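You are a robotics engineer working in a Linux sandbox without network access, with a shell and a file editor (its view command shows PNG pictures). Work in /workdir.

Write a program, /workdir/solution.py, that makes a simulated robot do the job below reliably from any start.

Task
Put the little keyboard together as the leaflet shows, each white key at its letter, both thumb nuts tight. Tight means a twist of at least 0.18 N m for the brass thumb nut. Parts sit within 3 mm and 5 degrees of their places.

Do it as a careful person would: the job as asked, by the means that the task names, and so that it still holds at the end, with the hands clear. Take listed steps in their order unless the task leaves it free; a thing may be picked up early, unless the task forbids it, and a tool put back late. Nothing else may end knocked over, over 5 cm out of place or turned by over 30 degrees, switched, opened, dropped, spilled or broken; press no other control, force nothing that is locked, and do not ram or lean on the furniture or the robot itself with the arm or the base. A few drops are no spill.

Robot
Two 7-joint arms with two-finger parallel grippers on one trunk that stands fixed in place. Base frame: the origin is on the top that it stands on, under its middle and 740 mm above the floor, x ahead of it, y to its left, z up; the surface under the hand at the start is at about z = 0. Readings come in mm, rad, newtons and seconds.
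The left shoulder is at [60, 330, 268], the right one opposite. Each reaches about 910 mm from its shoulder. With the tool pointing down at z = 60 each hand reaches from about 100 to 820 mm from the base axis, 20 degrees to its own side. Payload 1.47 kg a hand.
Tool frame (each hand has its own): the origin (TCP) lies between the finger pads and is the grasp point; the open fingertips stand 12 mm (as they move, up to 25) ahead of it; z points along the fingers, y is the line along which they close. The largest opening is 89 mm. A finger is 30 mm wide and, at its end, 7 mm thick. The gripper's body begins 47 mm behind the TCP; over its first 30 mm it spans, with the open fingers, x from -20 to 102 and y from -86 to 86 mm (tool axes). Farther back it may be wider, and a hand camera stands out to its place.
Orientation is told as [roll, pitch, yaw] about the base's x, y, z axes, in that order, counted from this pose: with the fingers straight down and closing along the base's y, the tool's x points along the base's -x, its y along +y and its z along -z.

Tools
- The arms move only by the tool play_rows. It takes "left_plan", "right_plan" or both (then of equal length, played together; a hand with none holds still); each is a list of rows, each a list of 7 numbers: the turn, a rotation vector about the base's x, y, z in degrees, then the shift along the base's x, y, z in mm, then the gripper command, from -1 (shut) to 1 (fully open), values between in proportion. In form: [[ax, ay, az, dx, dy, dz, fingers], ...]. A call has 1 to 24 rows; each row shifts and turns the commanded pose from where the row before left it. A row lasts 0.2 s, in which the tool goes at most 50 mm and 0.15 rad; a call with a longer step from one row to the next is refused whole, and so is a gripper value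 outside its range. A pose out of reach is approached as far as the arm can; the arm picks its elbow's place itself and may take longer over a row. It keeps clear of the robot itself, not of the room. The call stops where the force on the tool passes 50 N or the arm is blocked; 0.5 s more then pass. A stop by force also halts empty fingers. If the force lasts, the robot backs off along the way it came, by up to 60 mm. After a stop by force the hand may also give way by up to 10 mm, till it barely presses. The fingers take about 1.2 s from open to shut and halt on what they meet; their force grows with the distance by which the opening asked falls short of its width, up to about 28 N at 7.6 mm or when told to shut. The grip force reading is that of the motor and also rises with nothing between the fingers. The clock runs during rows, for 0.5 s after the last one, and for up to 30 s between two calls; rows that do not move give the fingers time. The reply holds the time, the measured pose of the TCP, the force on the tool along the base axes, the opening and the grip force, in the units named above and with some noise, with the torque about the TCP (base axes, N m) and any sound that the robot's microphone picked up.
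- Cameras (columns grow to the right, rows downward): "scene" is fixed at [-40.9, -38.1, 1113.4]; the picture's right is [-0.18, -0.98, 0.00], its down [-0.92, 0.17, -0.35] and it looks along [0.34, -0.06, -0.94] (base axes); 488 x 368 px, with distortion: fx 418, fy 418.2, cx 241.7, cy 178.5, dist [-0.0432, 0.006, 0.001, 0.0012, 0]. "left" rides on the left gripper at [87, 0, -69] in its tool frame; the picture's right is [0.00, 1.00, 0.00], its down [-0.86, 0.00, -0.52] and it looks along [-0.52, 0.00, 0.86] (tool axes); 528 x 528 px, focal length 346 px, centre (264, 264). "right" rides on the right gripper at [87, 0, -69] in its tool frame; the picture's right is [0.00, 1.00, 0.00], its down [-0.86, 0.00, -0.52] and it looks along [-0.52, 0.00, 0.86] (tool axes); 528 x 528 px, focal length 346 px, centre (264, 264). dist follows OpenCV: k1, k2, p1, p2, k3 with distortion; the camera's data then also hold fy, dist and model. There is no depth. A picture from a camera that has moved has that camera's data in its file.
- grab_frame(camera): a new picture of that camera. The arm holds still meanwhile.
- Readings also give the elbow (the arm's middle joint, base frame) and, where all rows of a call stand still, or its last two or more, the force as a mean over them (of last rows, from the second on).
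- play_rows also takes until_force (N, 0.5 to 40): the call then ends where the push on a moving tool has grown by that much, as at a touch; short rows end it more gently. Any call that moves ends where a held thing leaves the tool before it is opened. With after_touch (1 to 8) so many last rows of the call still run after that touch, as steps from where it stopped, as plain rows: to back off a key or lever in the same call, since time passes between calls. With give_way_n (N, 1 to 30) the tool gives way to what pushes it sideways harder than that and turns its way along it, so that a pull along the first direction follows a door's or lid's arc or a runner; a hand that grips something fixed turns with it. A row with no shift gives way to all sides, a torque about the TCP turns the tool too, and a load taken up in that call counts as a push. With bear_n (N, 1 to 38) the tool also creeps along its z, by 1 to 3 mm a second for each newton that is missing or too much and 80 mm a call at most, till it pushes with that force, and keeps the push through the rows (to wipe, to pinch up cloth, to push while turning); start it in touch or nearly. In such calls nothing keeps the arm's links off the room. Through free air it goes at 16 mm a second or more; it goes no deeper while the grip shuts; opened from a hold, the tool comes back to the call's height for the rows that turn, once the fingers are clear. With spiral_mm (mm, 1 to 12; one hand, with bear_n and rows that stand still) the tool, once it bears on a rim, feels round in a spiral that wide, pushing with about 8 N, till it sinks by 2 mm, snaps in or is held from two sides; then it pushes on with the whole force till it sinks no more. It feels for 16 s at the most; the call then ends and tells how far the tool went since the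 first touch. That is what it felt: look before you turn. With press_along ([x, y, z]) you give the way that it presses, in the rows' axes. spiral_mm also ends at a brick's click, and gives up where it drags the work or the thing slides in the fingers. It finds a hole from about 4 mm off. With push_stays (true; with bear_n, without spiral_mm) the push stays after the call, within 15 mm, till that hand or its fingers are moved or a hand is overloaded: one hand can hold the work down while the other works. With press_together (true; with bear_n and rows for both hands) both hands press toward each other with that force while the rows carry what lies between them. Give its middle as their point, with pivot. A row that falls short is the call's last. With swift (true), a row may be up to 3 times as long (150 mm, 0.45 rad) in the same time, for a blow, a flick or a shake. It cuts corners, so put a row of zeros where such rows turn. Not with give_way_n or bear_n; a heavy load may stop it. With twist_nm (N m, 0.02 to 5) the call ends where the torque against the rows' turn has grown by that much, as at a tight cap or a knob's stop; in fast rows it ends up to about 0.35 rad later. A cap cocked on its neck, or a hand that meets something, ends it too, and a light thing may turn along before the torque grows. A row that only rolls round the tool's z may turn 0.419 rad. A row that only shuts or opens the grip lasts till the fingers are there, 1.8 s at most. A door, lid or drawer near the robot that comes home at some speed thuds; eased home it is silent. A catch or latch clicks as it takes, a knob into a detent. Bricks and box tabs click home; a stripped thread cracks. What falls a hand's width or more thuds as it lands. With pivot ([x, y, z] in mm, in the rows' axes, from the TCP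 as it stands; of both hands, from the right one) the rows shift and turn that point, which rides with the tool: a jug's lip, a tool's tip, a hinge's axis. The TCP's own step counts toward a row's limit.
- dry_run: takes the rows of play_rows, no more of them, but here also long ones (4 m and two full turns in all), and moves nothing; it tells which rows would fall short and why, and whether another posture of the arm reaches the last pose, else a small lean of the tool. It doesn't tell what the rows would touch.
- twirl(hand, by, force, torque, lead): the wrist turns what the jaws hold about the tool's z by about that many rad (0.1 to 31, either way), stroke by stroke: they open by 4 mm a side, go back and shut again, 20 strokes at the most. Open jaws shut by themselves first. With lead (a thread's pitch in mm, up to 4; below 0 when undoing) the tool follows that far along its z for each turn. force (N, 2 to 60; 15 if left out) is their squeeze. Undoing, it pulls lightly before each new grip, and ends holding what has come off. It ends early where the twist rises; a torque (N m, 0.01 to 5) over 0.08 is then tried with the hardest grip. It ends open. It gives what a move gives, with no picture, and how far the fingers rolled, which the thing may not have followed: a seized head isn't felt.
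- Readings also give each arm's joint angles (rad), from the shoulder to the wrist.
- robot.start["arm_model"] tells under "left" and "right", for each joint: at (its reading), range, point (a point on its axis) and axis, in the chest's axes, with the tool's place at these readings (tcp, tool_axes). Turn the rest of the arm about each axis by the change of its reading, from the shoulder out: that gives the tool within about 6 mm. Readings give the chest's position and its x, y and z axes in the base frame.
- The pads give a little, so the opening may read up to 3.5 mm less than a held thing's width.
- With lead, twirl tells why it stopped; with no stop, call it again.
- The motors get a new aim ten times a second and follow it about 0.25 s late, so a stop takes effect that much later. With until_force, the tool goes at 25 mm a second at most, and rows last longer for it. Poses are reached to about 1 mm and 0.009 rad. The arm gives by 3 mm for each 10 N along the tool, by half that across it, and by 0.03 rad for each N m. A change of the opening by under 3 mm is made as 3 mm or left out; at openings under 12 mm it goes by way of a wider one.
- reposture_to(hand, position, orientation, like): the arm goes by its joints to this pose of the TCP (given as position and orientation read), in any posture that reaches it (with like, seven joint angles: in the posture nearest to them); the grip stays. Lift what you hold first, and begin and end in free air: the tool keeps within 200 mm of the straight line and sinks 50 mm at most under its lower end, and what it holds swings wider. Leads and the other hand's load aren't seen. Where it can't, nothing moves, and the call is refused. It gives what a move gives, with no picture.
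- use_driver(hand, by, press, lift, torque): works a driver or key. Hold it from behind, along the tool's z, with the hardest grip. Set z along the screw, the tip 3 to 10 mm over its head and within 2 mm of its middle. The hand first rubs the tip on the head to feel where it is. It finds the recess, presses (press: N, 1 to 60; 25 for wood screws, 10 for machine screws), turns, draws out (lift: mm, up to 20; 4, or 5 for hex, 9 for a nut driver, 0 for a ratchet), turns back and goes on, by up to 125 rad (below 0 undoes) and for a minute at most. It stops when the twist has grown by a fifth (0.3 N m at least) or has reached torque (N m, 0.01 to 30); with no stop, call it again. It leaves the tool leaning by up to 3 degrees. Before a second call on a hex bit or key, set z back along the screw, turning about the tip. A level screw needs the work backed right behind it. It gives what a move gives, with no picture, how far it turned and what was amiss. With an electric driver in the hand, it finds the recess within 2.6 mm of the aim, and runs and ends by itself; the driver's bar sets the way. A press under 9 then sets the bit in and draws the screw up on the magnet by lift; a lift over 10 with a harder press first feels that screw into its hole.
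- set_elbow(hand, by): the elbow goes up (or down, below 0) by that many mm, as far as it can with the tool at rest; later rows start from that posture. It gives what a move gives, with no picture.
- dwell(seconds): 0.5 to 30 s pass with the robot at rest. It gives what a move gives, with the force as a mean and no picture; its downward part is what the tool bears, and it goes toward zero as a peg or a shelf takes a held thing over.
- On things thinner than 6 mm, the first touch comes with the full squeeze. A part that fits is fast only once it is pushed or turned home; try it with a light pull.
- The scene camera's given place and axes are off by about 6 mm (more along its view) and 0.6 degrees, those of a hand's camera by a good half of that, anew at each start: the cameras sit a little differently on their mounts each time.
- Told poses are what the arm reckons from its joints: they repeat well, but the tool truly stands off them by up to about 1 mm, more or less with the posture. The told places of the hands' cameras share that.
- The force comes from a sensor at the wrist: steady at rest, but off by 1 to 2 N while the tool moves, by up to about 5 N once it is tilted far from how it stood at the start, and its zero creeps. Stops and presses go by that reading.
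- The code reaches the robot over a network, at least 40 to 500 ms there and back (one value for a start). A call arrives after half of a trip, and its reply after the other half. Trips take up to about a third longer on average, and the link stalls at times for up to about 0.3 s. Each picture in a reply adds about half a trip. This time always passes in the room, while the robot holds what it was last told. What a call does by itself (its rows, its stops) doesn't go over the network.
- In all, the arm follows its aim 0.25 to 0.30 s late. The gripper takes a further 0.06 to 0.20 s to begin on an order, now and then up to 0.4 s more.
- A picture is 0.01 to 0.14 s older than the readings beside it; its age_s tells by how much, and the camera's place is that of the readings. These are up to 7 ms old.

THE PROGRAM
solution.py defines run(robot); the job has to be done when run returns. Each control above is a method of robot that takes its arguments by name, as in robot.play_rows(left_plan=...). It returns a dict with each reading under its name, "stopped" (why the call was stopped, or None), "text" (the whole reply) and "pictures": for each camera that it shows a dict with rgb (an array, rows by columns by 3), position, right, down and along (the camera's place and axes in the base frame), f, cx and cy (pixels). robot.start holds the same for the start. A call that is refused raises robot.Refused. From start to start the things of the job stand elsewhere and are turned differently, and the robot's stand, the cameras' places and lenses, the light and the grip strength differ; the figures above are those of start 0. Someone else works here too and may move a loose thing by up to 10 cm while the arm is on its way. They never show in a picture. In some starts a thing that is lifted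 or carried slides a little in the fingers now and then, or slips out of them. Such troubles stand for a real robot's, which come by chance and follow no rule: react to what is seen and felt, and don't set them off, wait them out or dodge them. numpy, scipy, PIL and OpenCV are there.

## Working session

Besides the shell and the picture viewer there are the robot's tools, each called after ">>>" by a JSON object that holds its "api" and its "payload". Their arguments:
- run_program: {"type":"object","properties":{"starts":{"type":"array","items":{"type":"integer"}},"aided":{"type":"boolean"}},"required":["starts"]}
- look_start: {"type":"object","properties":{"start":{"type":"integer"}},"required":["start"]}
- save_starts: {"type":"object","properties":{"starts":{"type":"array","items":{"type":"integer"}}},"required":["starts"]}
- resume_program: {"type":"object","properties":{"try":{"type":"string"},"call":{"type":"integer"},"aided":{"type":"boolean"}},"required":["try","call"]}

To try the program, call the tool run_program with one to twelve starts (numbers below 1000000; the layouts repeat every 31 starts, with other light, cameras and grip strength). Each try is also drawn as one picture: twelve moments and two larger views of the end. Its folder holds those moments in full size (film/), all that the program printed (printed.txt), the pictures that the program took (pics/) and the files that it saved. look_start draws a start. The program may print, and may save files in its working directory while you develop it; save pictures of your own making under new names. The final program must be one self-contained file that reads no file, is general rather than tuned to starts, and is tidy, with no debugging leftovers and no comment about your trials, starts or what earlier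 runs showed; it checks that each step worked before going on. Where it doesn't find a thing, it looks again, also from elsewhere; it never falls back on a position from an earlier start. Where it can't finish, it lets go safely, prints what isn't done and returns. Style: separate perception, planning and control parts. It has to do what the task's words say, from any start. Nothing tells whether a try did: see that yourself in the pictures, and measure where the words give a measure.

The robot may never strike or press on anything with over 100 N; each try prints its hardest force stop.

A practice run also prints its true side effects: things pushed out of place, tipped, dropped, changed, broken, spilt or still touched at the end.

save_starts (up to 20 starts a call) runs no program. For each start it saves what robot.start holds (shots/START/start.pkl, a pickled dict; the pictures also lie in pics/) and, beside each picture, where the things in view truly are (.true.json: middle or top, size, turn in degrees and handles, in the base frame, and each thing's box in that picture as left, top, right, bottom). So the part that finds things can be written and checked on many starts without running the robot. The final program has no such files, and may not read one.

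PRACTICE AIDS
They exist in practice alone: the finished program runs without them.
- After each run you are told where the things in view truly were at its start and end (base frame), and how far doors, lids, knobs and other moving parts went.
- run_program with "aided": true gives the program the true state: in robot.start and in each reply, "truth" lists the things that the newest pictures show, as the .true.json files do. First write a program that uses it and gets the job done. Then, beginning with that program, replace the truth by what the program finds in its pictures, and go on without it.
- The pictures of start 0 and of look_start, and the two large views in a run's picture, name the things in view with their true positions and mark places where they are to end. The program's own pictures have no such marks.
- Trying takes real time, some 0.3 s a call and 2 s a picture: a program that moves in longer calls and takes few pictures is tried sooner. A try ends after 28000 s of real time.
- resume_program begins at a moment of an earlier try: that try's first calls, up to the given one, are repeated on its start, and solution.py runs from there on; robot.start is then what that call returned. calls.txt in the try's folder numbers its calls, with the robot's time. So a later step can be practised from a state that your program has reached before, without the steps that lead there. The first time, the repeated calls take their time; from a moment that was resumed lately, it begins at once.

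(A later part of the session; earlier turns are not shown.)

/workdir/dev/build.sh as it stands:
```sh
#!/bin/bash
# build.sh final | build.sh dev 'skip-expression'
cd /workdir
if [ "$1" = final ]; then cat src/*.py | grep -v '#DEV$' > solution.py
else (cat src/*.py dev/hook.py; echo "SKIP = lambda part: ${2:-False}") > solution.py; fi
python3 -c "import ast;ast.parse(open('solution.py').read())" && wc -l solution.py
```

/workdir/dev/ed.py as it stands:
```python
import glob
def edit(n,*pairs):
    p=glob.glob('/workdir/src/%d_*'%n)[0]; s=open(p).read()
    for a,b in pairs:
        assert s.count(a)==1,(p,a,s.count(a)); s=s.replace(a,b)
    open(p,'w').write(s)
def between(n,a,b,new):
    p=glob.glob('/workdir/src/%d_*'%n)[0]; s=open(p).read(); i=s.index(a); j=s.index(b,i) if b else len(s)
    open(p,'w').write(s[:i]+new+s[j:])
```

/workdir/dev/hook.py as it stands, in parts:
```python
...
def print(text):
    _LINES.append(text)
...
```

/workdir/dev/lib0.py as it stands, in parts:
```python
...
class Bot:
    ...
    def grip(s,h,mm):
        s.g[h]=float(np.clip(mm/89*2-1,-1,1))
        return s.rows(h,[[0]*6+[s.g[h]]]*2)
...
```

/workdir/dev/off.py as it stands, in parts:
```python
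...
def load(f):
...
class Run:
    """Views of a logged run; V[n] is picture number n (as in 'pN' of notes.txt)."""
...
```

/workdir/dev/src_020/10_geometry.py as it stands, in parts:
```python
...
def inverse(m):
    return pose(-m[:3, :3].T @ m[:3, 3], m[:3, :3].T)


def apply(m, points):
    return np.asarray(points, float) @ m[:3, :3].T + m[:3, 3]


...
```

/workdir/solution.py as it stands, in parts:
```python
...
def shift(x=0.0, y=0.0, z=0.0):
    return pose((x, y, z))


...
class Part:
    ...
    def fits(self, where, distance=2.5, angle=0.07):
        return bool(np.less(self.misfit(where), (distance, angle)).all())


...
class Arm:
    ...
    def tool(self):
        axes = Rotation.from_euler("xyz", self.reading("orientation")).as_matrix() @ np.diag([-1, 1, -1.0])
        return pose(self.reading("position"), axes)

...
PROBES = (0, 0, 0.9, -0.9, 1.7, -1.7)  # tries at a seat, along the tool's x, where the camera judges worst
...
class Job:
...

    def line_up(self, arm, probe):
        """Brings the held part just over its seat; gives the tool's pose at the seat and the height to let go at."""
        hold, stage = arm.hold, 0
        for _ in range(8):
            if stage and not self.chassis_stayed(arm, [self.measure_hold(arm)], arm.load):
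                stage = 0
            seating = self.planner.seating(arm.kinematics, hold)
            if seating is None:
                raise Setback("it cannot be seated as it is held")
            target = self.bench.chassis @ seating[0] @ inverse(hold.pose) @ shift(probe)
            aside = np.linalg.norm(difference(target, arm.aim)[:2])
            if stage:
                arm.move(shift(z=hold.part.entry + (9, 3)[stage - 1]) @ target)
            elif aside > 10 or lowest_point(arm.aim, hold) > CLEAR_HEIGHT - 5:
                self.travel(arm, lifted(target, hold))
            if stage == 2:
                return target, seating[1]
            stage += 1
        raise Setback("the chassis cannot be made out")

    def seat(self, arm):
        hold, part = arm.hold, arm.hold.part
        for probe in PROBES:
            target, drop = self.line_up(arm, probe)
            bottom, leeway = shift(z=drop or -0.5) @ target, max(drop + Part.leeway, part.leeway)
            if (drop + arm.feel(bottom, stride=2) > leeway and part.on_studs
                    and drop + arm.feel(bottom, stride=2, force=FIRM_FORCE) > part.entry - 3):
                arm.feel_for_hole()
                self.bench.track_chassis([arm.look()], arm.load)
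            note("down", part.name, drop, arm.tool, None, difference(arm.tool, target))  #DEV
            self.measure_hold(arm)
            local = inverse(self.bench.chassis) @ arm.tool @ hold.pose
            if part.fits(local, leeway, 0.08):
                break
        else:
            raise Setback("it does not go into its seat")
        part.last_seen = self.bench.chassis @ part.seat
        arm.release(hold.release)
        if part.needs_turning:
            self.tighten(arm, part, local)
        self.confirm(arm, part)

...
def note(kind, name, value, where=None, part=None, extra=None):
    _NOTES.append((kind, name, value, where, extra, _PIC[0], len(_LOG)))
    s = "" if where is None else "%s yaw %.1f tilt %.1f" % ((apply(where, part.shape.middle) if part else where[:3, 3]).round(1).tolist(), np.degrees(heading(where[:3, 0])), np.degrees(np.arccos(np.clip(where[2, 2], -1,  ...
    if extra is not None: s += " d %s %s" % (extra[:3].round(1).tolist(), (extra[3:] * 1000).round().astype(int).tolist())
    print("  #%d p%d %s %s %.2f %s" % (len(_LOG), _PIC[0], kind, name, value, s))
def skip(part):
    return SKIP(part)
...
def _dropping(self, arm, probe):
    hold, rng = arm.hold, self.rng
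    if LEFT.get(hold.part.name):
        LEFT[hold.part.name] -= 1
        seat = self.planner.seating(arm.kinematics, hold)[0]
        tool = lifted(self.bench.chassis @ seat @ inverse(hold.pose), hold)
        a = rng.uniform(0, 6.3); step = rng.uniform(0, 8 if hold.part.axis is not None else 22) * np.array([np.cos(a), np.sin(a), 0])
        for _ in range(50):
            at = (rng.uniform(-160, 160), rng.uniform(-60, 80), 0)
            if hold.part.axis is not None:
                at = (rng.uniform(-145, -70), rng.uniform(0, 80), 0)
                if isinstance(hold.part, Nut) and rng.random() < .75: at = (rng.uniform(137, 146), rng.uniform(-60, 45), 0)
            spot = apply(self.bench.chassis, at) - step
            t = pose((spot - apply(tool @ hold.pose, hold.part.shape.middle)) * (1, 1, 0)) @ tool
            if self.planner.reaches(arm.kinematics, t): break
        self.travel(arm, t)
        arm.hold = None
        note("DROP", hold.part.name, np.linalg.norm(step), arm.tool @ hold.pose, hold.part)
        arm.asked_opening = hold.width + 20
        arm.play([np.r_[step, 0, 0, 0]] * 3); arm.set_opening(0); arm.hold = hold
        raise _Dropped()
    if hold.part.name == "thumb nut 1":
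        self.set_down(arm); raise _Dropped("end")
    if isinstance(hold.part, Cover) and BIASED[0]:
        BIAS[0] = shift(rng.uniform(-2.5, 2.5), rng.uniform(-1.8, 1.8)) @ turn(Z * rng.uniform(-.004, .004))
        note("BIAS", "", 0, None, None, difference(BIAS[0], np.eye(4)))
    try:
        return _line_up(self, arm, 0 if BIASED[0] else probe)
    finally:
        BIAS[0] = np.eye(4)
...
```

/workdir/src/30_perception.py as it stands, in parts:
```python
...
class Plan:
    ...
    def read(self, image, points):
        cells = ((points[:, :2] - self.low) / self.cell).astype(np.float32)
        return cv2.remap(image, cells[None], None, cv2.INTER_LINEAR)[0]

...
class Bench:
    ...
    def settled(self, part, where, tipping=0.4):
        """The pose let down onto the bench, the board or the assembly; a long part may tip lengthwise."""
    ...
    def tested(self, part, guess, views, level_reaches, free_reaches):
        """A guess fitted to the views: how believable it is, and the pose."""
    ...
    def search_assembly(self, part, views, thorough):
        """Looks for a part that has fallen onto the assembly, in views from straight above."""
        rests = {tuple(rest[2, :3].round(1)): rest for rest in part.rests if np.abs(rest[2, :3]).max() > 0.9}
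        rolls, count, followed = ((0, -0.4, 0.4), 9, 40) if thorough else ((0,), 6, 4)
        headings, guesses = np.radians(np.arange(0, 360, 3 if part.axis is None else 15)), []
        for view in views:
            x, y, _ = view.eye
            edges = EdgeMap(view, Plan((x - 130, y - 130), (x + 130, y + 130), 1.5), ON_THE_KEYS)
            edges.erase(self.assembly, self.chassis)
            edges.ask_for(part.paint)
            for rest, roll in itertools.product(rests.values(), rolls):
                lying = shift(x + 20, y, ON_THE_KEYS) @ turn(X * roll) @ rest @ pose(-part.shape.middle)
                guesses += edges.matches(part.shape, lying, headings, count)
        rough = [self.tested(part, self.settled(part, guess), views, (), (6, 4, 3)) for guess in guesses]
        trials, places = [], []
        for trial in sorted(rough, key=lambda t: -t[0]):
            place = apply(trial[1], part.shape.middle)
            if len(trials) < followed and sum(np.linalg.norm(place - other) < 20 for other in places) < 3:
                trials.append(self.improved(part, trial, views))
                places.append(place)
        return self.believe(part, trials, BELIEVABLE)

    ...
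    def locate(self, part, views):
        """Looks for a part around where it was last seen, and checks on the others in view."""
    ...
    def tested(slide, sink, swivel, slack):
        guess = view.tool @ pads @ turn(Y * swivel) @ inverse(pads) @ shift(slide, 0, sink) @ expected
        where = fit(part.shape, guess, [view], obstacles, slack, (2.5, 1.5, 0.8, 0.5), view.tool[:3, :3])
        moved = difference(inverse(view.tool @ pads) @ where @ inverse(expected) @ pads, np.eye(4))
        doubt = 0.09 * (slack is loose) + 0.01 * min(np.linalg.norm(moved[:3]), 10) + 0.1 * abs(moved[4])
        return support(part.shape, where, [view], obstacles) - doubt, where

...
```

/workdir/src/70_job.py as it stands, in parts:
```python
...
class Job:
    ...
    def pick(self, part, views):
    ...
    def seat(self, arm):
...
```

```bash
cd /workdir; cat > /tmp/e.py <<'E'
exec(open('dev/ed.py').read())
edit(30,("""        rough = [self.tested(part, self.settled(part, guess), views, (), (6, 4, 3)) for guess in guesses]
""","""        guesses = [self.settled(part, guess) for guess in guesses] + guesses * thorough
        rough = [self.tested(part, guess, views, (), (6, 4, 3)) for guess in guesses]
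"""))
E
python3 /tmp/e.py
cat > /tmp/a.py <<'E'
exec(open('dev/off.py').read())
R=Run('021_start1177'); b,P=R.bench(131); p=b.by['black key 4']
for n in (132,143):
    p.pose=p.last_seen=None; t=time.time()
    print(b.search_assembly(p,[R[n],R[n+1]],True),p.belief,apply(p.last_seen,p.shape.middle).round(),time.time()-t,flush=True)
print(b.locate(p,[R[126],R[127]]),p.belief); k=P.pick(p,p.pose); print(k and (k[1].grip.along,k[1].width))
E
timeout 570 python3 /tmp/a.py; for s in 1165 1166; do grep -n "nowhere" runs/021_start$s/notes.txt | head -2; done; grep -B14 -A6 "does not go into" runs/021_start1154/notes.txt | grep -v chassis | cut -c1-130
```

```text
True 0.6690773140205866 [ 491. -181.   50.] 40.21453499794006
True 0.6898192659803 [ 491. -181.   50.] 42.092203855514526
True 0.710471357610942
(array([-0., -0., -1.]), 11.4)
209:black key 4: it is nowhere to be seen
116:white key B: it is nowhere to be seen
404:thumb nut 1: it is nowhere to be seen
  #297 p96 inhand white key B 0.91 [447.0, 58.9, 56.1] yaw -90.2 tilt 0.4 d [-0.0, -0.0, 0.0] [1, 0, 0]
  #299 p97 inhand white key B 0.92 [448.7, 58.0, 71.1] yaw -89.7 tilt 0.5 d [-0.1, -0.0, -0.1] [1, 1, 0]
  #301 stopped: stopped in row 6 (right hand): the force on the tool changed by as muc
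  #301 p97 down white key B 2.00 [448.7, 53.1, 77.8] yaw 0.1 tilt 179.5 d [-0.7, 0.2, 17.0] [-3, -1, 1]
  #302 p98 inhand white key B 0.92 [448.3, 58.6, 56.6] yaw -89.7 tilt 0.1 d [0.0, 0.0, -0.0] [0, 0, 0]
  #303 p99 inhand white key B 0.92 [448.4, 58.7, 56.8] yaw -89.7 tilt 0.1 d [0.0, 0.0, -0.0] [0, 0, 0]
  #305 p100 inhand white key B 0.92 [446.1, 58.4, 71.6] yaw -89.7 tilt 0.4 d [0.0, -0.0, 0.0] [1, 0, 0]
  #307 stopped: stopped in row 8 (right hand): the force on the tool changed by as muc
  #307 p100 down white key B 2.00 [446.7, 54.0, 77.8] yaw -0.4 tilt 179.7 d [0.8, 0.9, 17.0] [-1, 3, -6]
  #308 p101 inhand white key B 0.92 [446.3, 59.1, 56.6] yaw -90.2 tilt 0.1 d [-0.1, 0.0, -0.0] [0, 0, 0]
white key B: it does not go into its seat
  #313 stopped: stopped in row 11 (right hand): the force on the tool changed by as mu
  #321 p103 search white key B 0.94 [408.9, -249.5, 21.2] yaw -89.6 tilt 0.6
  #325 p104 still white key B 0.92 [408.6, -249.6, 20.1] yaw -89.7 tilt 0.0
  #327 p104 grasp white key B 12.20 [408.0, -254.7, 46.1] yaw 0.4 tilt 179.7
  #331 p105 inhand white key B 0.87 [447.7, 58.1, 110.1] yaw -89.8 tilt 0.5 d [0.1, 0.0, 0.1] [-7, -2, -1]
```

```bash
cd /workdir; cat > dev/t29.py <<'E'
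exec(open('dev/off.py').read())
import collections
tot=collections.Counter()
for d in sorted(sum((glob.glob('runs/%s_*'%a) for a in sys.argv[1:]),[])):
    st,log,N=pickle.load(open(d+'/log.pkl','rb')); T=collections.defaultdict(list); down=None
    for x in N:
        if x[0] in('chassis','calibrate') and x[2]>.3: ch=x[3]
        if x[0]=='down': down=x
        elif x[0]=='inhand' and down is not None:
            l=(inverse(ch)@x[3])[:3,3]-PART[x[1]].seat[:3,3]; T[x[1]].append(l.round(1).tolist()); down=None
    for k,v in T.items():
        if 'key' in k:
            tot[k[:5],len(v)]+=1
            if len(v)>3: print(d[-4:],k,v)
print(sorted(tot.items()))
E
python3 dev/t29.py 019 020 021
```

```text
1099 white key C' [[-1.2, 0.3, 20.1], [-1.1, -0.1, 20.1], [-1.2, 0.8, 20.2], [-0.7, -0.3, 10.3]]
1114 black key 2 [[-0.6, 0.3, 15.4], [-0.8, 0.5, 15.1], [-1.3, 0.7, 17.4], [-0.3, 0.6, 14.9], [-0.6, -0.1, -1.3]]
1140 white key C' [[-0.9, 0.2, 18.0], [-1.0, -0.3, 18.2], [-1.0, -0.0, 17.6], [-1.4, 0.1, 17.9], [-0.6, -0.4, 7.7]]
1149 white key B [[-0.7, -0.1, 17.3], [-0.5, 0.7, 18.0], [-0.4, 0.8, 17.0], [-0.3, -0.5, 17.5], [-0.7, 1.1, 0.4]]
1154 white key B [[-0.8, 0.2, 17.1], [-0.7, 0.1, 16.9], [-0.7, 1.0, 17.0], [-0.5, -0.3, 16.7], [-0.8, 0.9, 17.7], [-0.6, -1.1, 17.5], [-0.6, -0.2, 17.0], [-0.4, 0.7, 17.1], [-0.6, 1.1, 17.3], [-0.5, -0.0, 17.2], [-0.5, 1.2, 17.7], [0.0, -1.0, 0.6]]
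[(('black', 1), 102), (('black', 2), 9), (('black', 3), 1), (('black', 5), 1), (('white', 1), 179), (('white', 2), 5), (('white', 3), 1), (('white', 4), 1), (('white', 5), 2), (('white', 12), 1)]
```

```bash
cd /workdir; cat >> dev/t29.py <<'E'
    for k,v in T.items():
        if 'key' in k: tot[0]=(tot[0] or [])+[(k[0]=='w',*t) for t in v]
E
python3 - <<'E'
s=open('/workdir/dev/t29.py').read()
s=s.replace("print(sorted(tot.items()))\n","").replace("            if len(v)>3: print(d[-4:],k,v)\n","")
s+='''
A=np.array(tot[0])
for w in (1,0):
    B=A[A[:,0]==w]; m=B[:,3]>13.5
    print('ok x',np.percentile(B[~m,1],[2,10,50,90,98]),'y',np.percentile(B[~m,2],[2,10,50,90,98])); print(' miss x',np.sort(B[m,1]))
'''
open('/workdir/dev/t30.py','w').write(s)
E
python3 dev/t30.py 013 014 015 019 020 021
```

```text
ok x [-0.784 -0.5    0.2    0.8    1.   ] y [-1.  -0.8 -0.2  0.5  0.9]
 miss x [-1.4 -1.2 -1.2 -1.1 -1.  -1.  -1.  -0.9 -0.9 -0.8 -0.8 -0.8 -0.8 -0.7 -0.7 -0.7 -0.6 -0.6 -0.6 -0.6 -0.6 -0.5 -0.5 -0.5 -0.5 -0.5 -0.5 -0.5 -0.4 -0.4 -0.4 -0.4 -0.4 -0.4 -0.3 -0.2 -0.   0.1  0.1
  0.2  0.2  0.3  0.4  0.5  0.9  1.9]
ok x [-1.  -0.7 -0.2  0.4  0.8] y [-1.1   -0.7   -0.2    0.5    1.768]
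 miss x [-2.4 -2.1 -1.8 -1.7 -1.3 -0.8 -0.7 -0.6 -0.6 -0.6 -0.4 -0.3  0.1  1.9]
```

```bash
cd /workdir; cat > /tmp/e.py <<'E'
exec(open('dev/ed.py').read())
edit(70,("def line_up(self, arm, probe):","def line_up(self, arm, offset):"),
("inverse(hold.pose) @ shift(probe)","inverse(hold.pose) @ offset"),
("""        hold, part = arm.hold, arm.hold.part
        for probe in PROBES:
            target, drop = self.line_up(arm, probe)
""","""        \"\"\"Lowers the held part into its seat; each new try makes up for the sideways miss seen in the last.\"\"\"
        hold, part, aside = arm.hold, arm.hold.part, 0.0
        for probe in PROBES:
            target, drop = self.line_up(arm, shift(probe, aside))
"""),
("""            if part.fits(local, leeway, 0.08):
                break
""","""            if part.fits(local, leeway, 0.08):
                break
            miss = arm.tool[:3, 1] @ (self.bench.chassis @ (local - part.seat))[:3, 3]
            aside = np.clip(aside - 0.8 * miss, -1.2, 1.2)
"""))
E
python3 /tmp/e.py; sed -i 's/0 if BIASED\[0\] else probe/np.eye(4) if BIASED[0] else probe/' dev/loop*.py
dev/build.sh final; awk 'length>120{print FILENAME": "FNR": "length}' solution.py; python3 -m pyflakes solution.py 2>&1 | head; python3 - <<'E'
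import ast,re,collections
s=open('/workdir/solution.py').read(); t=ast.parse(s)
names=set()
for n in ast.walk(t):
    if isinstance(n,(ast.FunctionDef,ast.ClassDef)): names.add(n.name)
    elif isinstance(n,ast.Name) and isinstance(n.ctx,ast.Store): names.add(n.id)
    elif isinstance(n,ast.Attribute) and isinstance(n.ctx,ast.Store): names.add(n.attr)
c=collections.Counter(re.findall(r'\w+',s)); print([n for n in names if c[n]<2]); print('note(' in s, 'skip(' in s)
E
head -40 solution.py; timeout 300 python3 dev/t_all.py 4 21 30; cp solution.py dev/final_022.py
```

```text
2164 solution.py
python3.13: No module named pyflakes
['__len__']
False False
"""Puts the little keyboard together as its leaflet shows.

Lengths are in mm, angles in rad. A pose is a 4 x 4 matrix in the base frame.
The file has five parts: geometry, the kit's shapes, perception, planning and
control, followed by the job that ties them together.
"""
import collections
import functools
import itertools

import cv2
import numpy as np
from scipy.spatial import ConvexHull
from scipy.spatial.transform import Rotation

# =============================================================================
# Geometry
# =============================================================================

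X, Y, Z = np.eye(3)


def unit(v):
    v = np.asarray(v, float)
    return v / np.maximum(np.linalg.norm(v, axis=-1, keepdims=True), 1e-12)


def pose(position=(0, 0, 0), axes=None):
    m = np.eye(4)
    m[:3, 3] = position
    if axes is not None:
        m[:3, :3] = axes
    return m


def shift(x=0.0, y=0.0, z=0.0):
    return pose((x, y, z))


def turn(vector):
4 [445. 150.] black3 RhL_L; black5 R_R; pitch R_L; modulation RhL
21 [445. 150.] C' LhR_R; pitch R_L
30 [ 445. -250.] F L_R; B L_R
```

>>> {"api": "run_program", "payload": {"starts": [261,278,266,256,262,268,270,272,274,275,277,252]}}

```text
start 261: the program ran to its end; ended at 1311 s after 623 calls; force stops 0; side effects: none; picture: runs/022_start261/film.png
truly, at the start (base frame, mm): keyboard chassis middle [445.0, 150.0, 40.0], turned -90.0 degrees; low c white key middle [501.0, 489.0, 20.0], turned -88.0 degrees; d white key middle [321.0, 433.0, 20.0], turned -92.0 degrees; e white key middle [501.0, 377.0, 20.0], turned -89.0 degrees; f white key middle [304.0, 590.0, 20.0], turned 160.0 degrees; g white key middle [321.0, 377.0, 20.0], turned -88.0 degrees; a white key middle [501.0, 433.0, 20.0], turned -92.0 degrees; b white key middle [321.0, 489.0, 20.0], turned -89.0 degrees; high c white key middle [501.0, 545.0, 20.0], turned -91.0 degrees; black key middle [518.0, -37.0, 26.0], turned -90.0 degrees; black key middle [536.0, -116.0, 26.0], turned -105.0 degrees; black key middle [493.0, -155.0, 26.0], turned -89.0 degrees; black key middle [520.0, -235.0, 26.0], turned 9.0 degrees; black key middle [441.0, -257.0, 26.0], turned 56.0 degrees; pitch wheel middle [320.0, -202.0, 36.0], turned 97.0 degrees; modulation wheel middle [309.0, -275.0, 36.0], turned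 166.0 degrees
truly, at the end (base frame, mm): keyboard chassis middle [445.0, 150.0, 40.0], turned -90.0 degrees; low c white key middle [447.0, 198.0, 38.0], turned -90.0 degrees; d white key middle [447.0, 174.0, 38.0], turned -90.0 degrees; e white key middle [448.0, 151.0, 38.0], turned -90.0 degrees; f white key middle [447.0, 128.0, 38.0], turned -90.0 degrees; g white key middle [447.0, 105.0, 38.0], turned -90.0 degrees; a white key middle [448.0, 80.0, 38.0], turned -90.0 degrees; b white key middle [447.0, 57.0, 38.0], turned -90.0 degrees; high c white key middle [447.0, 33.0, 38.0], turned -90.0 degrees; black key middle [471.0, 161.0, 44.0], turned -90.0 degrees; black key middle [472.0, 92.0, 44.0], turned -90.0 degrees; black key middle [471.0, 119.0, 44.0], turned -90.0 degrees; black key middle [471.0, 189.0, 44.0], turned -90.0 degrees; black key middle [471.0, 66.0, 44.0], turned -90.0 degrees; pitch wheel middle [405.0, 281.0, 53.0], turned 90.0 degrees; modulation wheel middle [405.0, 245.0, 53.0], turned 89.0 degrees
black key 2: the fingers did not get it
pitch wheel: it is no longer where it was
thumb nut 1: it left the fingers
The keyboard is put together.

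start 278: the program ran to its end; ended at 1096 s after 532 calls; force stops 0; side effects: none; picture: runs/022_start278/film.png
truly, at the start (base frame, mm): keyboard chassis middle [445.0, -250.0, 40.0], turned -90.0 degrees; low c white key middle [501.0, 89.0, 20.0], turned -88.0 degrees; d white key middle [321.0, 33.0, 20.0], turned -92.0 degrees; e white key middle [500.0, -23.0, 20.0], turned -89.0 degrees; f white key middle [298.0, 182.0, 20.0], turned 82.0 degrees; g white key middle [320.0, -23.0, 20.0], turned -88.0 degrees; a white key middle [501.0, 33.0, 20.0], turned -92.0 degrees; b white key middle [300.0, 122.0, 20.0], turned -89.0 degrees; high c white key middle [501.0, 145.0, 20.0], turned -91.0 degrees; black key middle [493.0, -465.0, 26.0], turned -88.0 degrees; black key middle [493.0, -510.0, 26.0], turned -91.0 degrees; black key middle [493.0, -555.0, 26.0], turned -89.0 degrees; black key middle [493.0, -600.0, 26.0], turned -92.0 degrees; black key middle [571.0, -663.0, 26.0], turned -116.0 degrees; pitch wheel middle [233.0, -458.0, 36.0], turned -14.0 degrees; modulation wheel middle [393.0, -659.0, 36.0], turned 79.0 degrees
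truly, at the end (base frame, mm): keyboard chassis middle [445.0, -250.0, 40.0], turned -90.0 degrees; low c white key middle [447.0, -202.0, 38.0], turned -90.0 degrees; d white key middle [447.0, -225.0, 38.0], turned -90.0 degrees; e white key middle [447.0, -248.0, 38.0], turned -90.0 degrees; f white key middle [447.0, -272.0, 38.0], turned -90.0 degrees; g white key middle [447.0, -295.0, 38.0], turned -90.0 degrees; a white key middle [446.0, -319.0, 38.0], turned -91.0 degrees; b white key middle [447.0, -343.0, 38.0], turned -90.0 degrees; high c white key middle [447.0, -366.0, 38.0], turned -90.0 degrees; black key middle [470.0, -212.0, 44.0], turned -90.0 degrees; black key middle [470.0, -239.0, 44.0], turned -90.0 degrees; black key middle [470.0, -335.0, 44.0], turned -90.0 degrees; black key middle [470.0, -281.0, 44.0], turned -90.0 degrees; black key middle [470.0, -308.0, 44.0], turned -90.0 degrees; pitch wheel middle [405.0, -120.0, 53.0], turned 90.0 degrees; modulation wheel middle [404.0, -155.0, 53.0], turned 90.0 degrees
The keyboard is put together.

start 266: the program ran to its end; ended at 1171 s after 564 calls; force stops 0; side effects: none; picture: runs/022_start266/film.png
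truly, at the start (base frame, mm): keyboard chassis middle [443.0, 134.0, 40.0], turned 86.0 degrees; low c white key middle [500.0, 489.0, 20.0], turned -88.0 degrees; d white key middle [320.0, 433.0, 20.0], turned -92.0 degrees; e white key middle [500.0, 377.0, 20.0], turned -89.0 degrees; f white key middle [256.0, 592.0, 21.0], turned 29.0 degrees; g white key middle [320.0, 377.0, 20.0], turned -88.0 degrees; a white key middle [500.0, 433.0, 20.0], turned -92.0 degrees; b white key middle [320.0, 489.0, 20.0], turned -89.0 degrees; high c white key middle [500.0, 599.0, 20.0], turned 119.0 degrees; black key middle [493.0, -65.0, 26.0], turned -88.0 degrees; black key middle [470.0, -104.0, 26.0], turned -79.0 degrees; black key middle [493.0, -155.0, 26.0], turned -89.0 degrees; black key middle [574.0, -193.0, 26.0], turned -81.0 degrees; black key middle [451.0, -247.0, 26.0], turned -1.0 degrees; pitch wheel middle [373.0, -210.0, 36.0], turned -110.0 degrees; modulation wheel middle [279.0, -247.0, 36.0], turned 107.0 degrees
truly, at the end (base frame, mm): keyboard chassis middle [443.0, 134.0, 40.0], turned 86.0 degrees; low c white key middle [437.0, 85.0, 38.0], turned 86.0 degrees; d white key middle [439.0, 110.0, 38.0], turned 86.0 degrees; e white key middle [440.0, 133.0, 38.0], turned 86.0 degrees; f white key middle [441.0, 156.0, 38.0], turned 86.0 degrees; g white key middle [443.0, 179.0, 38.0], turned 86.0 degrees; a white key middle [446.0, 203.0, 38.0], turned 86.0 degrees; b white key middle [446.0, 227.0, 38.0], turned 86.0 degrees; high c white key middle [448.0, 250.0, 38.0], turned 86.0 degrees; black key middle [420.0, 193.0, 44.0], turned 86.0 degrees; black key middle [422.0, 220.0, 44.0], turned 86.0 degrees; black key middle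 [418.0, 167.0, 44.0], turned 86.0 degrees; black key middle [413.0, 97.0, 44.0], turned 86.0 degrees; black key middle [415.0, 125.0, 44.0], turned 86.0 degrees; pitch wheel middle [474.0, 0.0, 53.0], turned -94.0 degrees; modulation wheel middle [476.0, 36.0, 53.0], turned 86.0 degrees
The keyboard is put together.

start 256: the program ran to its end; ended at 1087 s after 496 calls; force stops 0; side effects: none; picture: runs/022_start256/film.png
truly, at the start (base frame, mm): keyboard chassis middle [445.0, 50.0, 40.0], turned -90.0 degrees; low c white key middle [501.0, 389.0, 20.0], turned -88.0 degrees; d white key middle [321.0, 333.0, 20.0], turned -92.0 degrees; e white key middle [501.0, 277.0, 20.0], turned -89.0 degrees; f white key middle [254.0, 488.0, 21.0], turned -133.0 degrees; g white key middle [321.0, 277.0, 20.0], turned -88.0 degrees; a white key middle [501.0, 333.0, 20.0], turned -92.0 degrees; b white key middle [321.0, 389.0, 20.0], turned -89.0 degrees; high c white key middle [441.0, 492.0, 20.0], turned 16.0 degrees; black key middle [523.0, -170.0, 26.0], turned -85.0 degrees; black key middle [493.0, -210.0, 26.0], turned -91.0 degrees; black key middle [472.0, -265.0, 26.0], turned -87.0 degrees; black key middle [493.0, -300.0, 26.0], turned -92.0 degrees; black key middle [539.0, -376.0, 26.0], turned 21.0 degrees; pitch wheel middle [300.0, -312.0, 36.0], turned -168.0 degrees; hinge cover middle [198.0, 11.0, 17.0], turned -173.0 degrees
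truly, at the end (base frame, mm): keyboard chassis middle [445.0, 50.0, 40.0], turned -90.0 degrees; low c white key middle [448.0, 98.0, 38.0], turned -90.0 degrees; d white key middle [448.0, 75.0, 38.0], turned -90.0 degrees; e white key middle [448.0, 51.0, 38.0], turned -90.0 degrees; f white key middle [447.0, 27.0, 38.0], turned -91.0 degrees; g white key middle [447.0, 4.0, 38.0], turned -90.0 degrees; a white key middle [448.0, -19.0, 38.0], turned -90.0 degrees; b white key middle [448.0, -44.0, 38.0], turned -90.0 degrees; high c white key middle [448.0, -67.0, 38.0], turned -90.0 degrees; black key middle [472.0, 61.0, 44.0], turned -90.0 degrees; black key middle [472.0, 89.0, 44.0], turned -90.0 degrees; black key middle [472.0, -9.0, 44.0], turned -90.0 degrees; black key middle [472.0, -35.0, 44.0], turned -90.0 degrees; black key middle [472.0, 19.0, 44.0], turned -90.0 degrees; pitch wheel middle [406.0, 182.0, 53.0], turned -90.0 degrees; modulation wheel middle [406.0, 145.0, 53.0], turned 90.0 degrees
The keyboard is put together.

start 262: the program ran to its end; ended at 1072 s after 532 calls; force stops 0; side effects: none; picture: runs/022_start262/film.png
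truly, at the start (base frame, mm): keyboard chassis middle [445.0, -150.0, 40.0], turned -90.0 degrees; low c white key middle [501.0, 189.0, 20.0], turned -88.0 degrees; d white key middle [321.0, 133.0, 20.0], turned -92.0 degrees; e white key middle [501.0, 77.0, 20.0], turned -89.0 degrees; f white key middle [279.0, 286.0, 20.0], turned -61.0 degrees; g white key middle [321.0, 77.0, 20.0], turned -88.0 degrees; a white key middle [501.0, 133.0, 20.0], turned -92.0 degrees; b white key middle [321.0, 189.0, 20.0], turned -89.0 degrees; high c white key middle [501.0, 308.0, 19.0], turned 23.0 degrees; black key middle [493.0, -365.0, 26.0], turned -88.0 degrees; black key middle [493.0, -410.0, 26.0], turned -91.0 degrees; black key middle [493.0, -455.0, 26.0], turned -89.0 degrees; black key middle [493.0, -500.0, 26.0], turned -92.0 degrees; black key middle [489.0, -588.0, 26.0], turned 143.0 degrees; pitch wheel middle [193.0, -435.0, 15.0], turned 167.0 degrees; modulation wheel middle [409.0, -590.0, 36.0], turned 59.0 degrees
truly, at the end (base frame, mm): keyboard chassis middle [445.0, -150.0, 40.0], turned -90.0 degrees; low c white key middle [448.0, -101.0, 38.0], turned -90.0 degrees; d white key middle [448.0, -125.0, 38.0], turned -90.0 degrees; e white key middle [448.0, -149.0, 38.0], turned -90.0 degrees; f white key middle [448.0, -172.0, 38.0], turned -90.0 degrees; g white key middle [447.0, -195.0, 38.0], turned -90.0 degrees; a white key middle [447.0, -220.0, 38.0], turned -90.0 degrees; b white key middle [447.0, -243.0, 38.0], turned -90.0 degrees; high c white key middle [447.0, -266.0, 38.0], turned -90.0 degrees; black key middle [470.0, -139.0, 44.0], turned -90.0 degrees; black key middle [471.0, -208.0, 44.0], turned -90.0 degrees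; black key middle [471.0, -181.0, 44.0], turned -90.0 degrees; black key middle [471.0, -234.0, 44.0], turned -91.0 degrees; black key middle [470.0, -111.0, 44.0], turned -90.0 degrees; pitch wheel middle [404.0, -18.0, 53.0], turned -90.0 degrees; modulation wheel middle [404.0, -54.0, 53.0], turned 90.0 degrees
white key C: it is no longer where it was
The keyboard is put together.

start 268: the program ran to its end; ended at 1210 s after 541 calls; force stops 0; side effects: none; picture: runs/022_start268/film.png
truly, at the start (base frame, mm): keyboard chassis middle [445.0, -150.0, 40.0], turned -90.0 degrees; low c white key middle [501.0, 189.0, 20.0], turned -88.0 degrees; d white key middle [336.0, 147.0, 20.0], turned 88.0 degrees; e white key middle [501.0, 77.0, 20.0], turned -89.0 degrees; f white key middle [354.0, 282.0, 20.0], turned 145.0 degrees; g white key middle [321.0, 77.0, 20.0], turned -88.0 degrees; a white key middle [501.0, 133.0, 20.0], turned -92.0 degrees; b white key middle [321.0, 189.0, 20.0], turned -89.0 degrees; high c white key middle [523.0, 272.0, 20.0], turned -100.0 degrees; black key middle [493.0, -365.0, 26.0], turned -88.0 degrees; black key middle [493.0, -410.0, 26.0], turned -91.0 degrees; black key middle [493.0, -455.0, 26.0], turned -89.0 degrees; black key middle [493.0, -500.0, 26.0], turned -92.0 degrees; black key middle [524.0, -608.0, 15.0], turned 92.0 degrees; pitch wheel middle [365.0, -545.0, 36.0], turned -145.0 degrees; modulation wheel middle [342.0, -477.0, 36.0], turned 59.0 degrees
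truly, at the end (base frame, mm): keyboard chassis middle [445.0, -150.0, 40.0], turned -90.0 degrees; low c white key middle [448.0, -102.0, 38.0], turned -90.0 degrees; d white key middle [447.0, -125.0, 38.0], turned -90.0 degrees; e white key middle [448.0, -149.0, 38.0], turned -90.0 degrees; f white key middle [448.0, -172.0, 38.0], turned -90.0 degrees; g white key middle [449.0, -195.0, 38.0], turned -90.0 degrees; a white key middle [448.0, -219.0, 38.0], turned -90.0 degrees; b white key middle [448.0, -243.0, 38.0], turned -90.0 degrees; high c white key middle [448.0, -266.0, 38.0], turned -90.0 degrees; black key middle [472.0, -234.0, 44.0], turned -90.0 degrees; black key middle [472.0, -111.0, 44.0], turned -90.0 degrees; black key middle [472.0, -180.0, 44.0], turned -90.0 degrees; black key middle [472.0, -140.0, 44.0], turned -90.0 degrees; black key middle [472.0, -208.0, 44.0], turned -90.0 degrees; pitch wheel middle [406.0, -18.0, 53.0], turned -90.0 degrees; modulation wheel middle [405.0, -56.0, 53.0], turned 90.0 degrees
white key C': it is no longer where it was
The keyboard is put together.

start 270: the program ran to its end; ended at 1079 s after 538 calls; force stops 0; side effects: none; picture: runs/022_start270/film.png
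truly, at the start (base frame, mm): keyboard chassis middle [445.0, 150.0, 40.0], turned -90.0 degrees; low c white key middle [501.0, 489.0, 20.0], turned -88.0 degrees; d white key middle [321.0, 433.0, 20.0], turned -92.0 degrees; e white key middle [501.0, 377.0, 20.0], turned -89.0 degrees; f white key middle [241.0, 583.0, 21.0], turned -141.0 degrees; g white key middle [321.0, 377.0, 20.0], turned -88.0 degrees; a white key middle [501.0, 433.0, 20.0], turned -92.0 degrees; b white key middle [321.0, 489.0, 20.0], turned -89.0 degrees; high c white key middle [534.0, 556.0, 20.0], turned 88.0 degrees; black key middle [509.0, -58.0, 26.0], turned -88.0 degrees; black key middle [493.0, -110.0, 26.0], turned -91.0 degrees; black key middle [493.0, -155.0, 26.0], turned -89.0 degrees; black key middle [493.0, -200.0, 26.0], turned -92.0 degrees; black key middle [511.0, -285.0, 26.0], turned 153.0 degrees; pitch wheel middle [334.0, -215.0, 36.0], turned -38.0 degrees; modulation wheel middle [233.0, -65.0, 36.0], turned -110.0 degrees
truly, at the end (base frame, mm): keyboard chassis middle [445.0, 150.0, 40.0], turned -90.0 degrees; low c white key middle [447.0, 198.0, 38.0], turned -90.0 degrees; d white key middle [447.0, 175.0, 38.0], turned -91.0 degrees; e white key middle [447.0, 151.0, 38.0], turned -90.0 degrees; f white key middle [447.0, 128.0, 38.0], turned -90.0 degrees; g white key middle [447.0, 105.0, 38.0], turned -90.0 degrees; a white key middle [447.0, 81.0, 38.0], turned -90.0 degrees; b white key middle [447.0, 57.0, 38.0], turned -90.0 degrees; high c white key middle [448.0, 34.0, 38.0], turned -90.0 degrees; black key middle [470.0, 119.0, 44.0], turned -90.0 degrees; black key middle [470.0, 66.0, 44.0], turned -90.0 degrees; black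 key middle [471.0, 92.0, 44.0], turned -90.0 degrees; black key middle [470.0, 161.0, 44.0], turned -90.0 degrees; black key middle [471.0, 189.0, 44.0], turned -90.0 degrees; pitch wheel middle [406.0, 282.0, 53.0], turned -90.0 degrees; modulation wheel middle [404.0, 246.0, 53.0], turned -90.0 degrees
white key G: it is no longer where it was
The keyboard is put together.

start 272: the program ran to its end; ended at 1287 s after 553 calls; force stops 0; side effects: none; picture: runs/022_start272/film.png
truly, at the start (base frame, mm): keyboard chassis middle [445.0, -150.0, 40.0], turned -90.0 degrees; low c white key middle [525.0, 188.0, 20.0], turned -93.0 degrees; d white key middle [321.0, 133.0, 20.0], turned -92.0 degrees; e white key middle [501.0, 77.0, 20.0], turned -89.0 degrees; f white key middle [322.0, 275.0, 20.0], turned 91.0 degrees; g white key middle [321.0, 77.0, 20.0], turned -88.0 degrees; a white key middle [501.0, 133.0, 20.0], turned -92.0 degrees; b white key middle [321.0, 189.0, 20.0], turned -89.0 degrees; high c white key middle [443.0, 298.0, 20.0], turned -174.0 degrees; black key middle [493.0, -365.0, 26.0], turned -88.0 degrees; black key middle [493.0, -410.0, 26.0], turned -91.0 degrees; black key middle [493.0, -455.0, 26.0], turned -89.0 degrees; black key middle [502.0, -485.0, 26.0], turned -94.0 degrees; black key middle [499.0, -564.0, 26.0], turned -88.0 degrees; pitch wheel middle [335.0, -561.0, 36.0], turned 131.0 degrees; modulation wheel middle [344.0, -475.0, 36.0], turned 76.0 degrees
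truly, at the end (base frame, mm): keyboard chassis middle [445.0, -150.0, 40.0], turned -90.0 degrees; low c white key middle [448.0, -101.0, 38.0], turned -90.0 degrees; d white key middle [448.0, -125.0, 38.0], turned -90.0 degrees; e white key middle [448.0, -149.0, 38.0], turned -90.0 degrees; f white key middle [447.0, -172.0, 38.0], turned -90.0 degrees; g white key middle [448.0, -196.0, 38.0], turned -90.0 degrees; a white key middle [447.0, -219.0, 38.0], turned -90.0 degrees; b white key middle [448.0, -242.0, 38.0], turned -90.0 degrees; high c white key middle [447.0, -267.0, 38.0], turned -90.0 degrees; black key middle [471.0, -139.0, 44.0], turned -90.0 degrees; black key middle [472.0, -180.0, 44.0], turned -90.0 degrees; black key middle [472.0, -234.0, 44.0], turned -90.0 degrees; black key middle [472.0, -111.0, 44.0], turned -90.0 degrees; black key middle [472.0, -207.0, 44.0], turned -90.0 degrees; pitch wheel middle [405.0, -19.0, 53.0], turned 90.0 degrees; modulation wheel middle [405.0, -54.0, 53.0], turned 90.0 degrees
white key E: it is no longer where it was
The keyboard is put together.

start 274: the program ran to its end; ended at 1103 s after 534 calls; force stops 0; side effects: none; picture: runs/022_start274/film.png
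truly, at the start (base frame, mm): keyboard chassis middle [445.0, 150.0, 40.0], turned -90.0 degrees; low c white key middle [501.0, 489.0, 20.0], turned -88.0 degrees; d white key middle [321.0, 433.0, 20.0], turned -92.0 degrees; e white key middle [501.0, 377.0, 20.0], turned -89.0 degrees; f white key middle [321.0, 545.0, 20.0], turned -91.0 degrees; g white key middle [321.0, 377.0, 20.0], turned -88.0 degrees; a white key middle [501.0, 433.0, 20.0], turned -92.0 degrees; b white key middle [321.0, 489.0, 20.0], turned -89.0 degrees; high c white key middle [513.0, 608.0, 18.0], turned 117.0 degrees; black key middle [493.0, -65.0, 26.0], turned -88.0 degrees; black key middle [493.0, -110.0, 26.0], turned -91.0 degrees; black key middle [493.0, -155.0, 26.0], turned -89.0 degrees; black key middle [493.0, -200.0, 26.0], turned -92.0 degrees; black key middle [423.0, -286.0, 26.0], turned 69.0 degrees; pitch wheel middle [313.0, -278.0, 36.0], turned 51.0 degrees; modulation wheel middle [270.0, -59.0, 36.0], turned -105.0 degrees
truly, at the end (base frame, mm): keyboard chassis middle [445.0, 150.0, 40.0], turned -90.0 degrees; low c white key middle [447.0, 199.0, 38.0], turned -90.0 degrees; d white key middle [447.0, 175.0, 38.0], turned -90.0 degrees; e white key middle [448.0, 152.0, 38.0], turned -90.0 degrees; f white key middle [448.0, 128.0, 38.0], turned -90.0 degrees; g white key middle [447.0, 105.0, 38.0], turned -90.0 degrees; a white key middle [447.0, 80.0, 38.0], turned -90.0 degrees; b white key middle [447.0, 58.0, 38.0], turned -90.0 degrees; high c white key middle [447.0, 33.0, 38.0], turned -90.0 degrees; black key middle [471.0, 120.0, 44.0], turned -90.0 degrees; black key middle [471.0, 92.0, 44.0], turned -90.0 degrees; black key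 middle [471.0, 161.0, 44.0], turned -90.0 degrees; black key middle [471.0, 188.0, 44.0], turned -90.0 degrees; black key middle [471.0, 66.0, 44.0], turned -90.0 degrees; pitch wheel middle [405.0, 282.0, 53.0], turned 90.0 degrees; modulation wheel middle [405.0, 246.0, 53.0], turned -89.0 degrees
The keyboard is put together.

start 275: the program ran to its end; ended at 1012 s after 493 calls; force stops 0; side effects: none; picture: runs/022_start275/film.png
truly, at the start (base frame, mm): keyboard chassis middle [445.0, -50.0, 40.0], turned -90.0 degrees; low c white key middle [500.0, 289.0, 20.0], turned -88.0 degrees; d white key middle [320.0, 233.0, 20.0], turned -92.0 degrees; e white key middle [500.0, 177.0, 20.0], turned -89.0 degrees; f white key middle [320.0, 345.0, 20.0], turned -91.0 degrees; g white key middle [320.0, 177.0, 20.0], turned -88.0 degrees; a white key middle [500.0, 233.0, 20.0], turned -92.0 degrees; b white key middle [320.0, 289.0, 20.0], turned -89.0 degrees; high c white key middle [465.0, 404.0, 20.0], turned -20.0 degrees; black key middle [493.0, -265.0, 26.0], turned -88.0 degrees; black key middle [493.0, -310.0, 26.0], turned -91.0 degrees; black key middle [493.0, -355.0, 26.0], turned -89.0 degrees; black key middle [493.0, -400.0, 26.0], turned -92.0 degrees; black key middle [584.0, -438.0, 26.0], turned -23.0 degrees; pitch wheel middle [420.0, -453.0, 36.0], turned -36.0 degrees; modulation wheel middle [247.0, -435.0, 36.0], turned -115.0 degrees
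truly, at the end (base frame, mm): keyboard chassis middle [445.0, -50.0, 40.0], turned -90.0 degrees; low c white key middle [447.0, -1.0, 38.0], turned -90.0 degrees; d white key middle [448.0, -25.0, 38.0], turned -90.0 degrees; e white key middle [448.0, -49.0, 38.0], turned -90.0 degrees; f white key middle [447.0, -72.0, 38.0], turned -90.0 degrees; g white key middle [448.0, -96.0, 38.0], turned -90.0 degrees; a white key middle [447.0, -120.0, 38.0], turned -90.0 degrees; b white key middle [447.0, -143.0, 38.0], turned -90.0 degrees; high c white key middle [446.0, -167.0, 38.0], turned -90.0 degrees; black key middle [471.0, -80.0, 44.0], turned -90.0 degrees; black key middle [471.0, -107.0, 44.0], turned -91.0 degrees; black key middle [470.0, -135.0, 44.0], turned -90.0 degrees; black key middle [471.0, -11.0, 44.0], turned -90.0 degrees; black key middle [471.0, -39.0, 44.0], turned -90.0 degrees; pitch wheel middle [405.0, 81.0, 53.0], turned -90.0 degrees; modulation wheel middle [405.0, 46.0, 53.0], turned -90.0 degrees
The keyboard is put together.

start 277: the program ran to its end; ended at 1064 s after 524 calls; force stops 0; side effects: none; picture: runs/022_start277/film.png
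truly, at the start (base frame, mm): keyboard chassis middle [445.0, 200.0, 40.0], turned -90.0 degrees; low c white key middle [501.0, 539.0, 20.0], turned -88.0 degrees; d white key middle [321.0, 483.0, 20.0], turned -92.0 degrees; e white key middle [501.0, 427.0, 20.0], turned -89.0 degrees; f white key middle [282.0, 593.0, 20.0], turned -79.0 degrees; g white key middle [321.0, 427.0, 20.0], turned -88.0 degrees; a white key middle [501.0, 483.0, 20.0], turned -92.0 degrees; b white key middle [321.0, 539.0, 20.0], turned -89.0 degrees; high c white key middle [496.0, 634.0, 20.0], turned 39.0 degrees; black key middle [478.0, 6.0, 26.0], turned 81.0 degrees; black key middle [493.0, -60.0, 26.0], turned -91.0 degrees; black key middle [558.0, -120.0, 26.0], turned -55.0 degrees; black key middle [444.0, -173.0, 26.0], turned -130.0 degrees; black key middle [560.0, -205.0, 26.0], turned -69.0 degrees; pitch wheel middle [322.0, -212.0, 36.0], turned 36.0 degrees; modulation wheel middle [303.0, 41.0, 36.0], turned 108.0 degrees
truly, at the end (base frame, mm): keyboard chassis middle [445.0, 200.0, 40.0], turned -90.0 degrees; low c white key middle [448.0, 249.0, 38.0], turned -90.0 degrees; d white key middle [448.0, 224.0, 38.0], turned -90.0 degrees; e white key middle [448.0, 201.0, 38.0], turned -90.0 degrees; f white key middle [448.0, 178.0, 38.0], turned -90.0 degrees; g white key middle [448.0, 154.0, 38.0], turned -90.0 degrees; a white key middle [448.0, 131.0, 38.0], turned -90.0 degrees; b white key middle [448.0, 107.0, 38.0], turned -90.0 degrees; high c white key middle [448.0, 83.0, 38.0], turned -90.0 degrees; black key middle [472.0, 210.0, 44.0], turned -90.0 degrees; black key middle [471.0, 239.0, 44.0], turned -90.0 degrees; black key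 middle [470.0, 116.0, 44.0], turned -90.0 degrees; black key middle [471.0, 142.0, 44.0], turned -90.0 degrees; black key middle [471.0, 170.0, 44.0], turned -91.0 degrees; pitch wheel middle [406.0, 331.0, 53.0], turned 90.0 degrees; modulation wheel middle [406.0, 295.0, 53.0], turned 90.0 degrees
The keyboard is put together.

start 252: the program ran to its end; ended at 1348 s after 597 calls; force stops 0; side effects: none; picture: runs/022_start252/film.png
truly, at the start (base frame, mm): keyboard chassis middle [445.0, 150.0, 40.0], turned -90.0 degrees; low c white key middle [501.0, 489.0, 20.0], turned -88.0 degrees; d white key middle [326.0, 442.0, 20.0], turned -91.0 degrees; e white key middle [501.0, 377.0, 20.0], turned -89.0 degrees; f white key middle [328.0, 583.0, 20.0], turned -83.0 degrees; g white key middle [321.0, 377.0, 20.0], turned -88.0 degrees; a white key middle [501.0, 433.0, 20.0], turned -92.0 degrees; b white key middle [294.0, 527.0, 20.0], turned -97.0 degrees; high c white key middle [494.0, 604.0, 20.0], turned -132.0 degrees; black key middle [493.0, -65.0, 26.0], turned -88.0 degrees; black key middle [493.0, -110.0, 26.0], turned -91.0 degrees; black key middle [623.0, -152.0, 10.0], turned -6.0 degrees; black key middle [502.0, -193.0, 26.0], turned 130.0 degrees; black key middle [570.0, -277.0, 26.0], turned 94.0 degrees; pitch wheel middle [343.0, -284.0, 36.0], turned 123.0 degrees; modulation wheel middle [216.0, -165.0, 15.0], turned 12.0 degrees
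truly, at the end (base frame, mm): keyboard chassis middle [445.0, 150.0, 40.0], turned -90.0 degrees; low c white key middle [448.0, 199.0, 38.0], turned -90.0 degrees; d white key middle [448.0, 175.0, 38.0], turned -90.0 degrees; e white key middle [448.0, 152.0, 38.0], turned -90.0 degrees; f white key middle [448.0, 128.0, 38.0], turned -90.0 degrees; g white key middle [448.0, 105.0, 38.0], turned -90.0 degrees; a white key middle [447.0, 81.0, 38.0], turned -90.0 degrees; b white key middle [449.0, 58.0, 38.0], turned -90.0 degrees; high c white key middle [447.0, 34.0, 38.0], turned -90.0 degrees; black key middle [471.0, 93.0, 44.0], turned -90.0 degrees; black key middle [471.0, 161.0, 44.0], turned -90.0 degrees; black key middle [472.0, 66.0, 44.0], turned -90.0 degrees; black key middle [472.0, 189.0, 44.0], turned -91.0 degrees; black key middle [471.0, 119.0, 44.0], turned -90.0 degrees; pitch wheel middle [406.0, 281.0, 53.0], turned 90.0 degrees; modulation wheel middle [406.0, 245.0, 53.0], turned 90.0 degrees
The keyboard is put together.
```

```bash
cd /workdir; ls runs/022_start261 runs/022_start261/film; ls runs/022_start261/pics | tail -5; for d in runs/022_*; do echo -n "${d: -3} "; grep -n twirl $d/calls.txt | cut -c1-200 | awk '{printf "%s | ", $0}' | cut -c1-260; echo; done | head -3; grep twirl runs/022_start261/calls.txt | head -3
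```

```text
runs/022_start261:
calls.txt
film
film.png
pics
printed.txt
solution.py

runs/022_start261/film:
00_0s.png
01_42s.png
02_111s.png
03_155s.png
04_220s.png
05_302s.png
06_422s.png
07_586s.png
08_804s.png
09_941s.png
10_1135s.png
11_1311s.png
673_left.png
675_left.json
675_left.png
677_left.json
677_left.png
252 554:554 1035.9 s twirl | 555:555 1097.9 s twirl | 556:556 1123.3 s twirl | 584:584 1232.1 s twirl | 585:585 1293.7 s twirl | 586:586 1327.4 s twirl | 

256 454:454 771.0 s twirl | 455:455 832.5 s twirl | 456:456 883.8 s twirl | 483:483 981.0 s twirl | 484:484 1043.4 s twirl | 485:485 1068.6 s twirl | 
582 1015.1 s twirl
583 1076.7 s twirl
584 1101.5 s twirl
```

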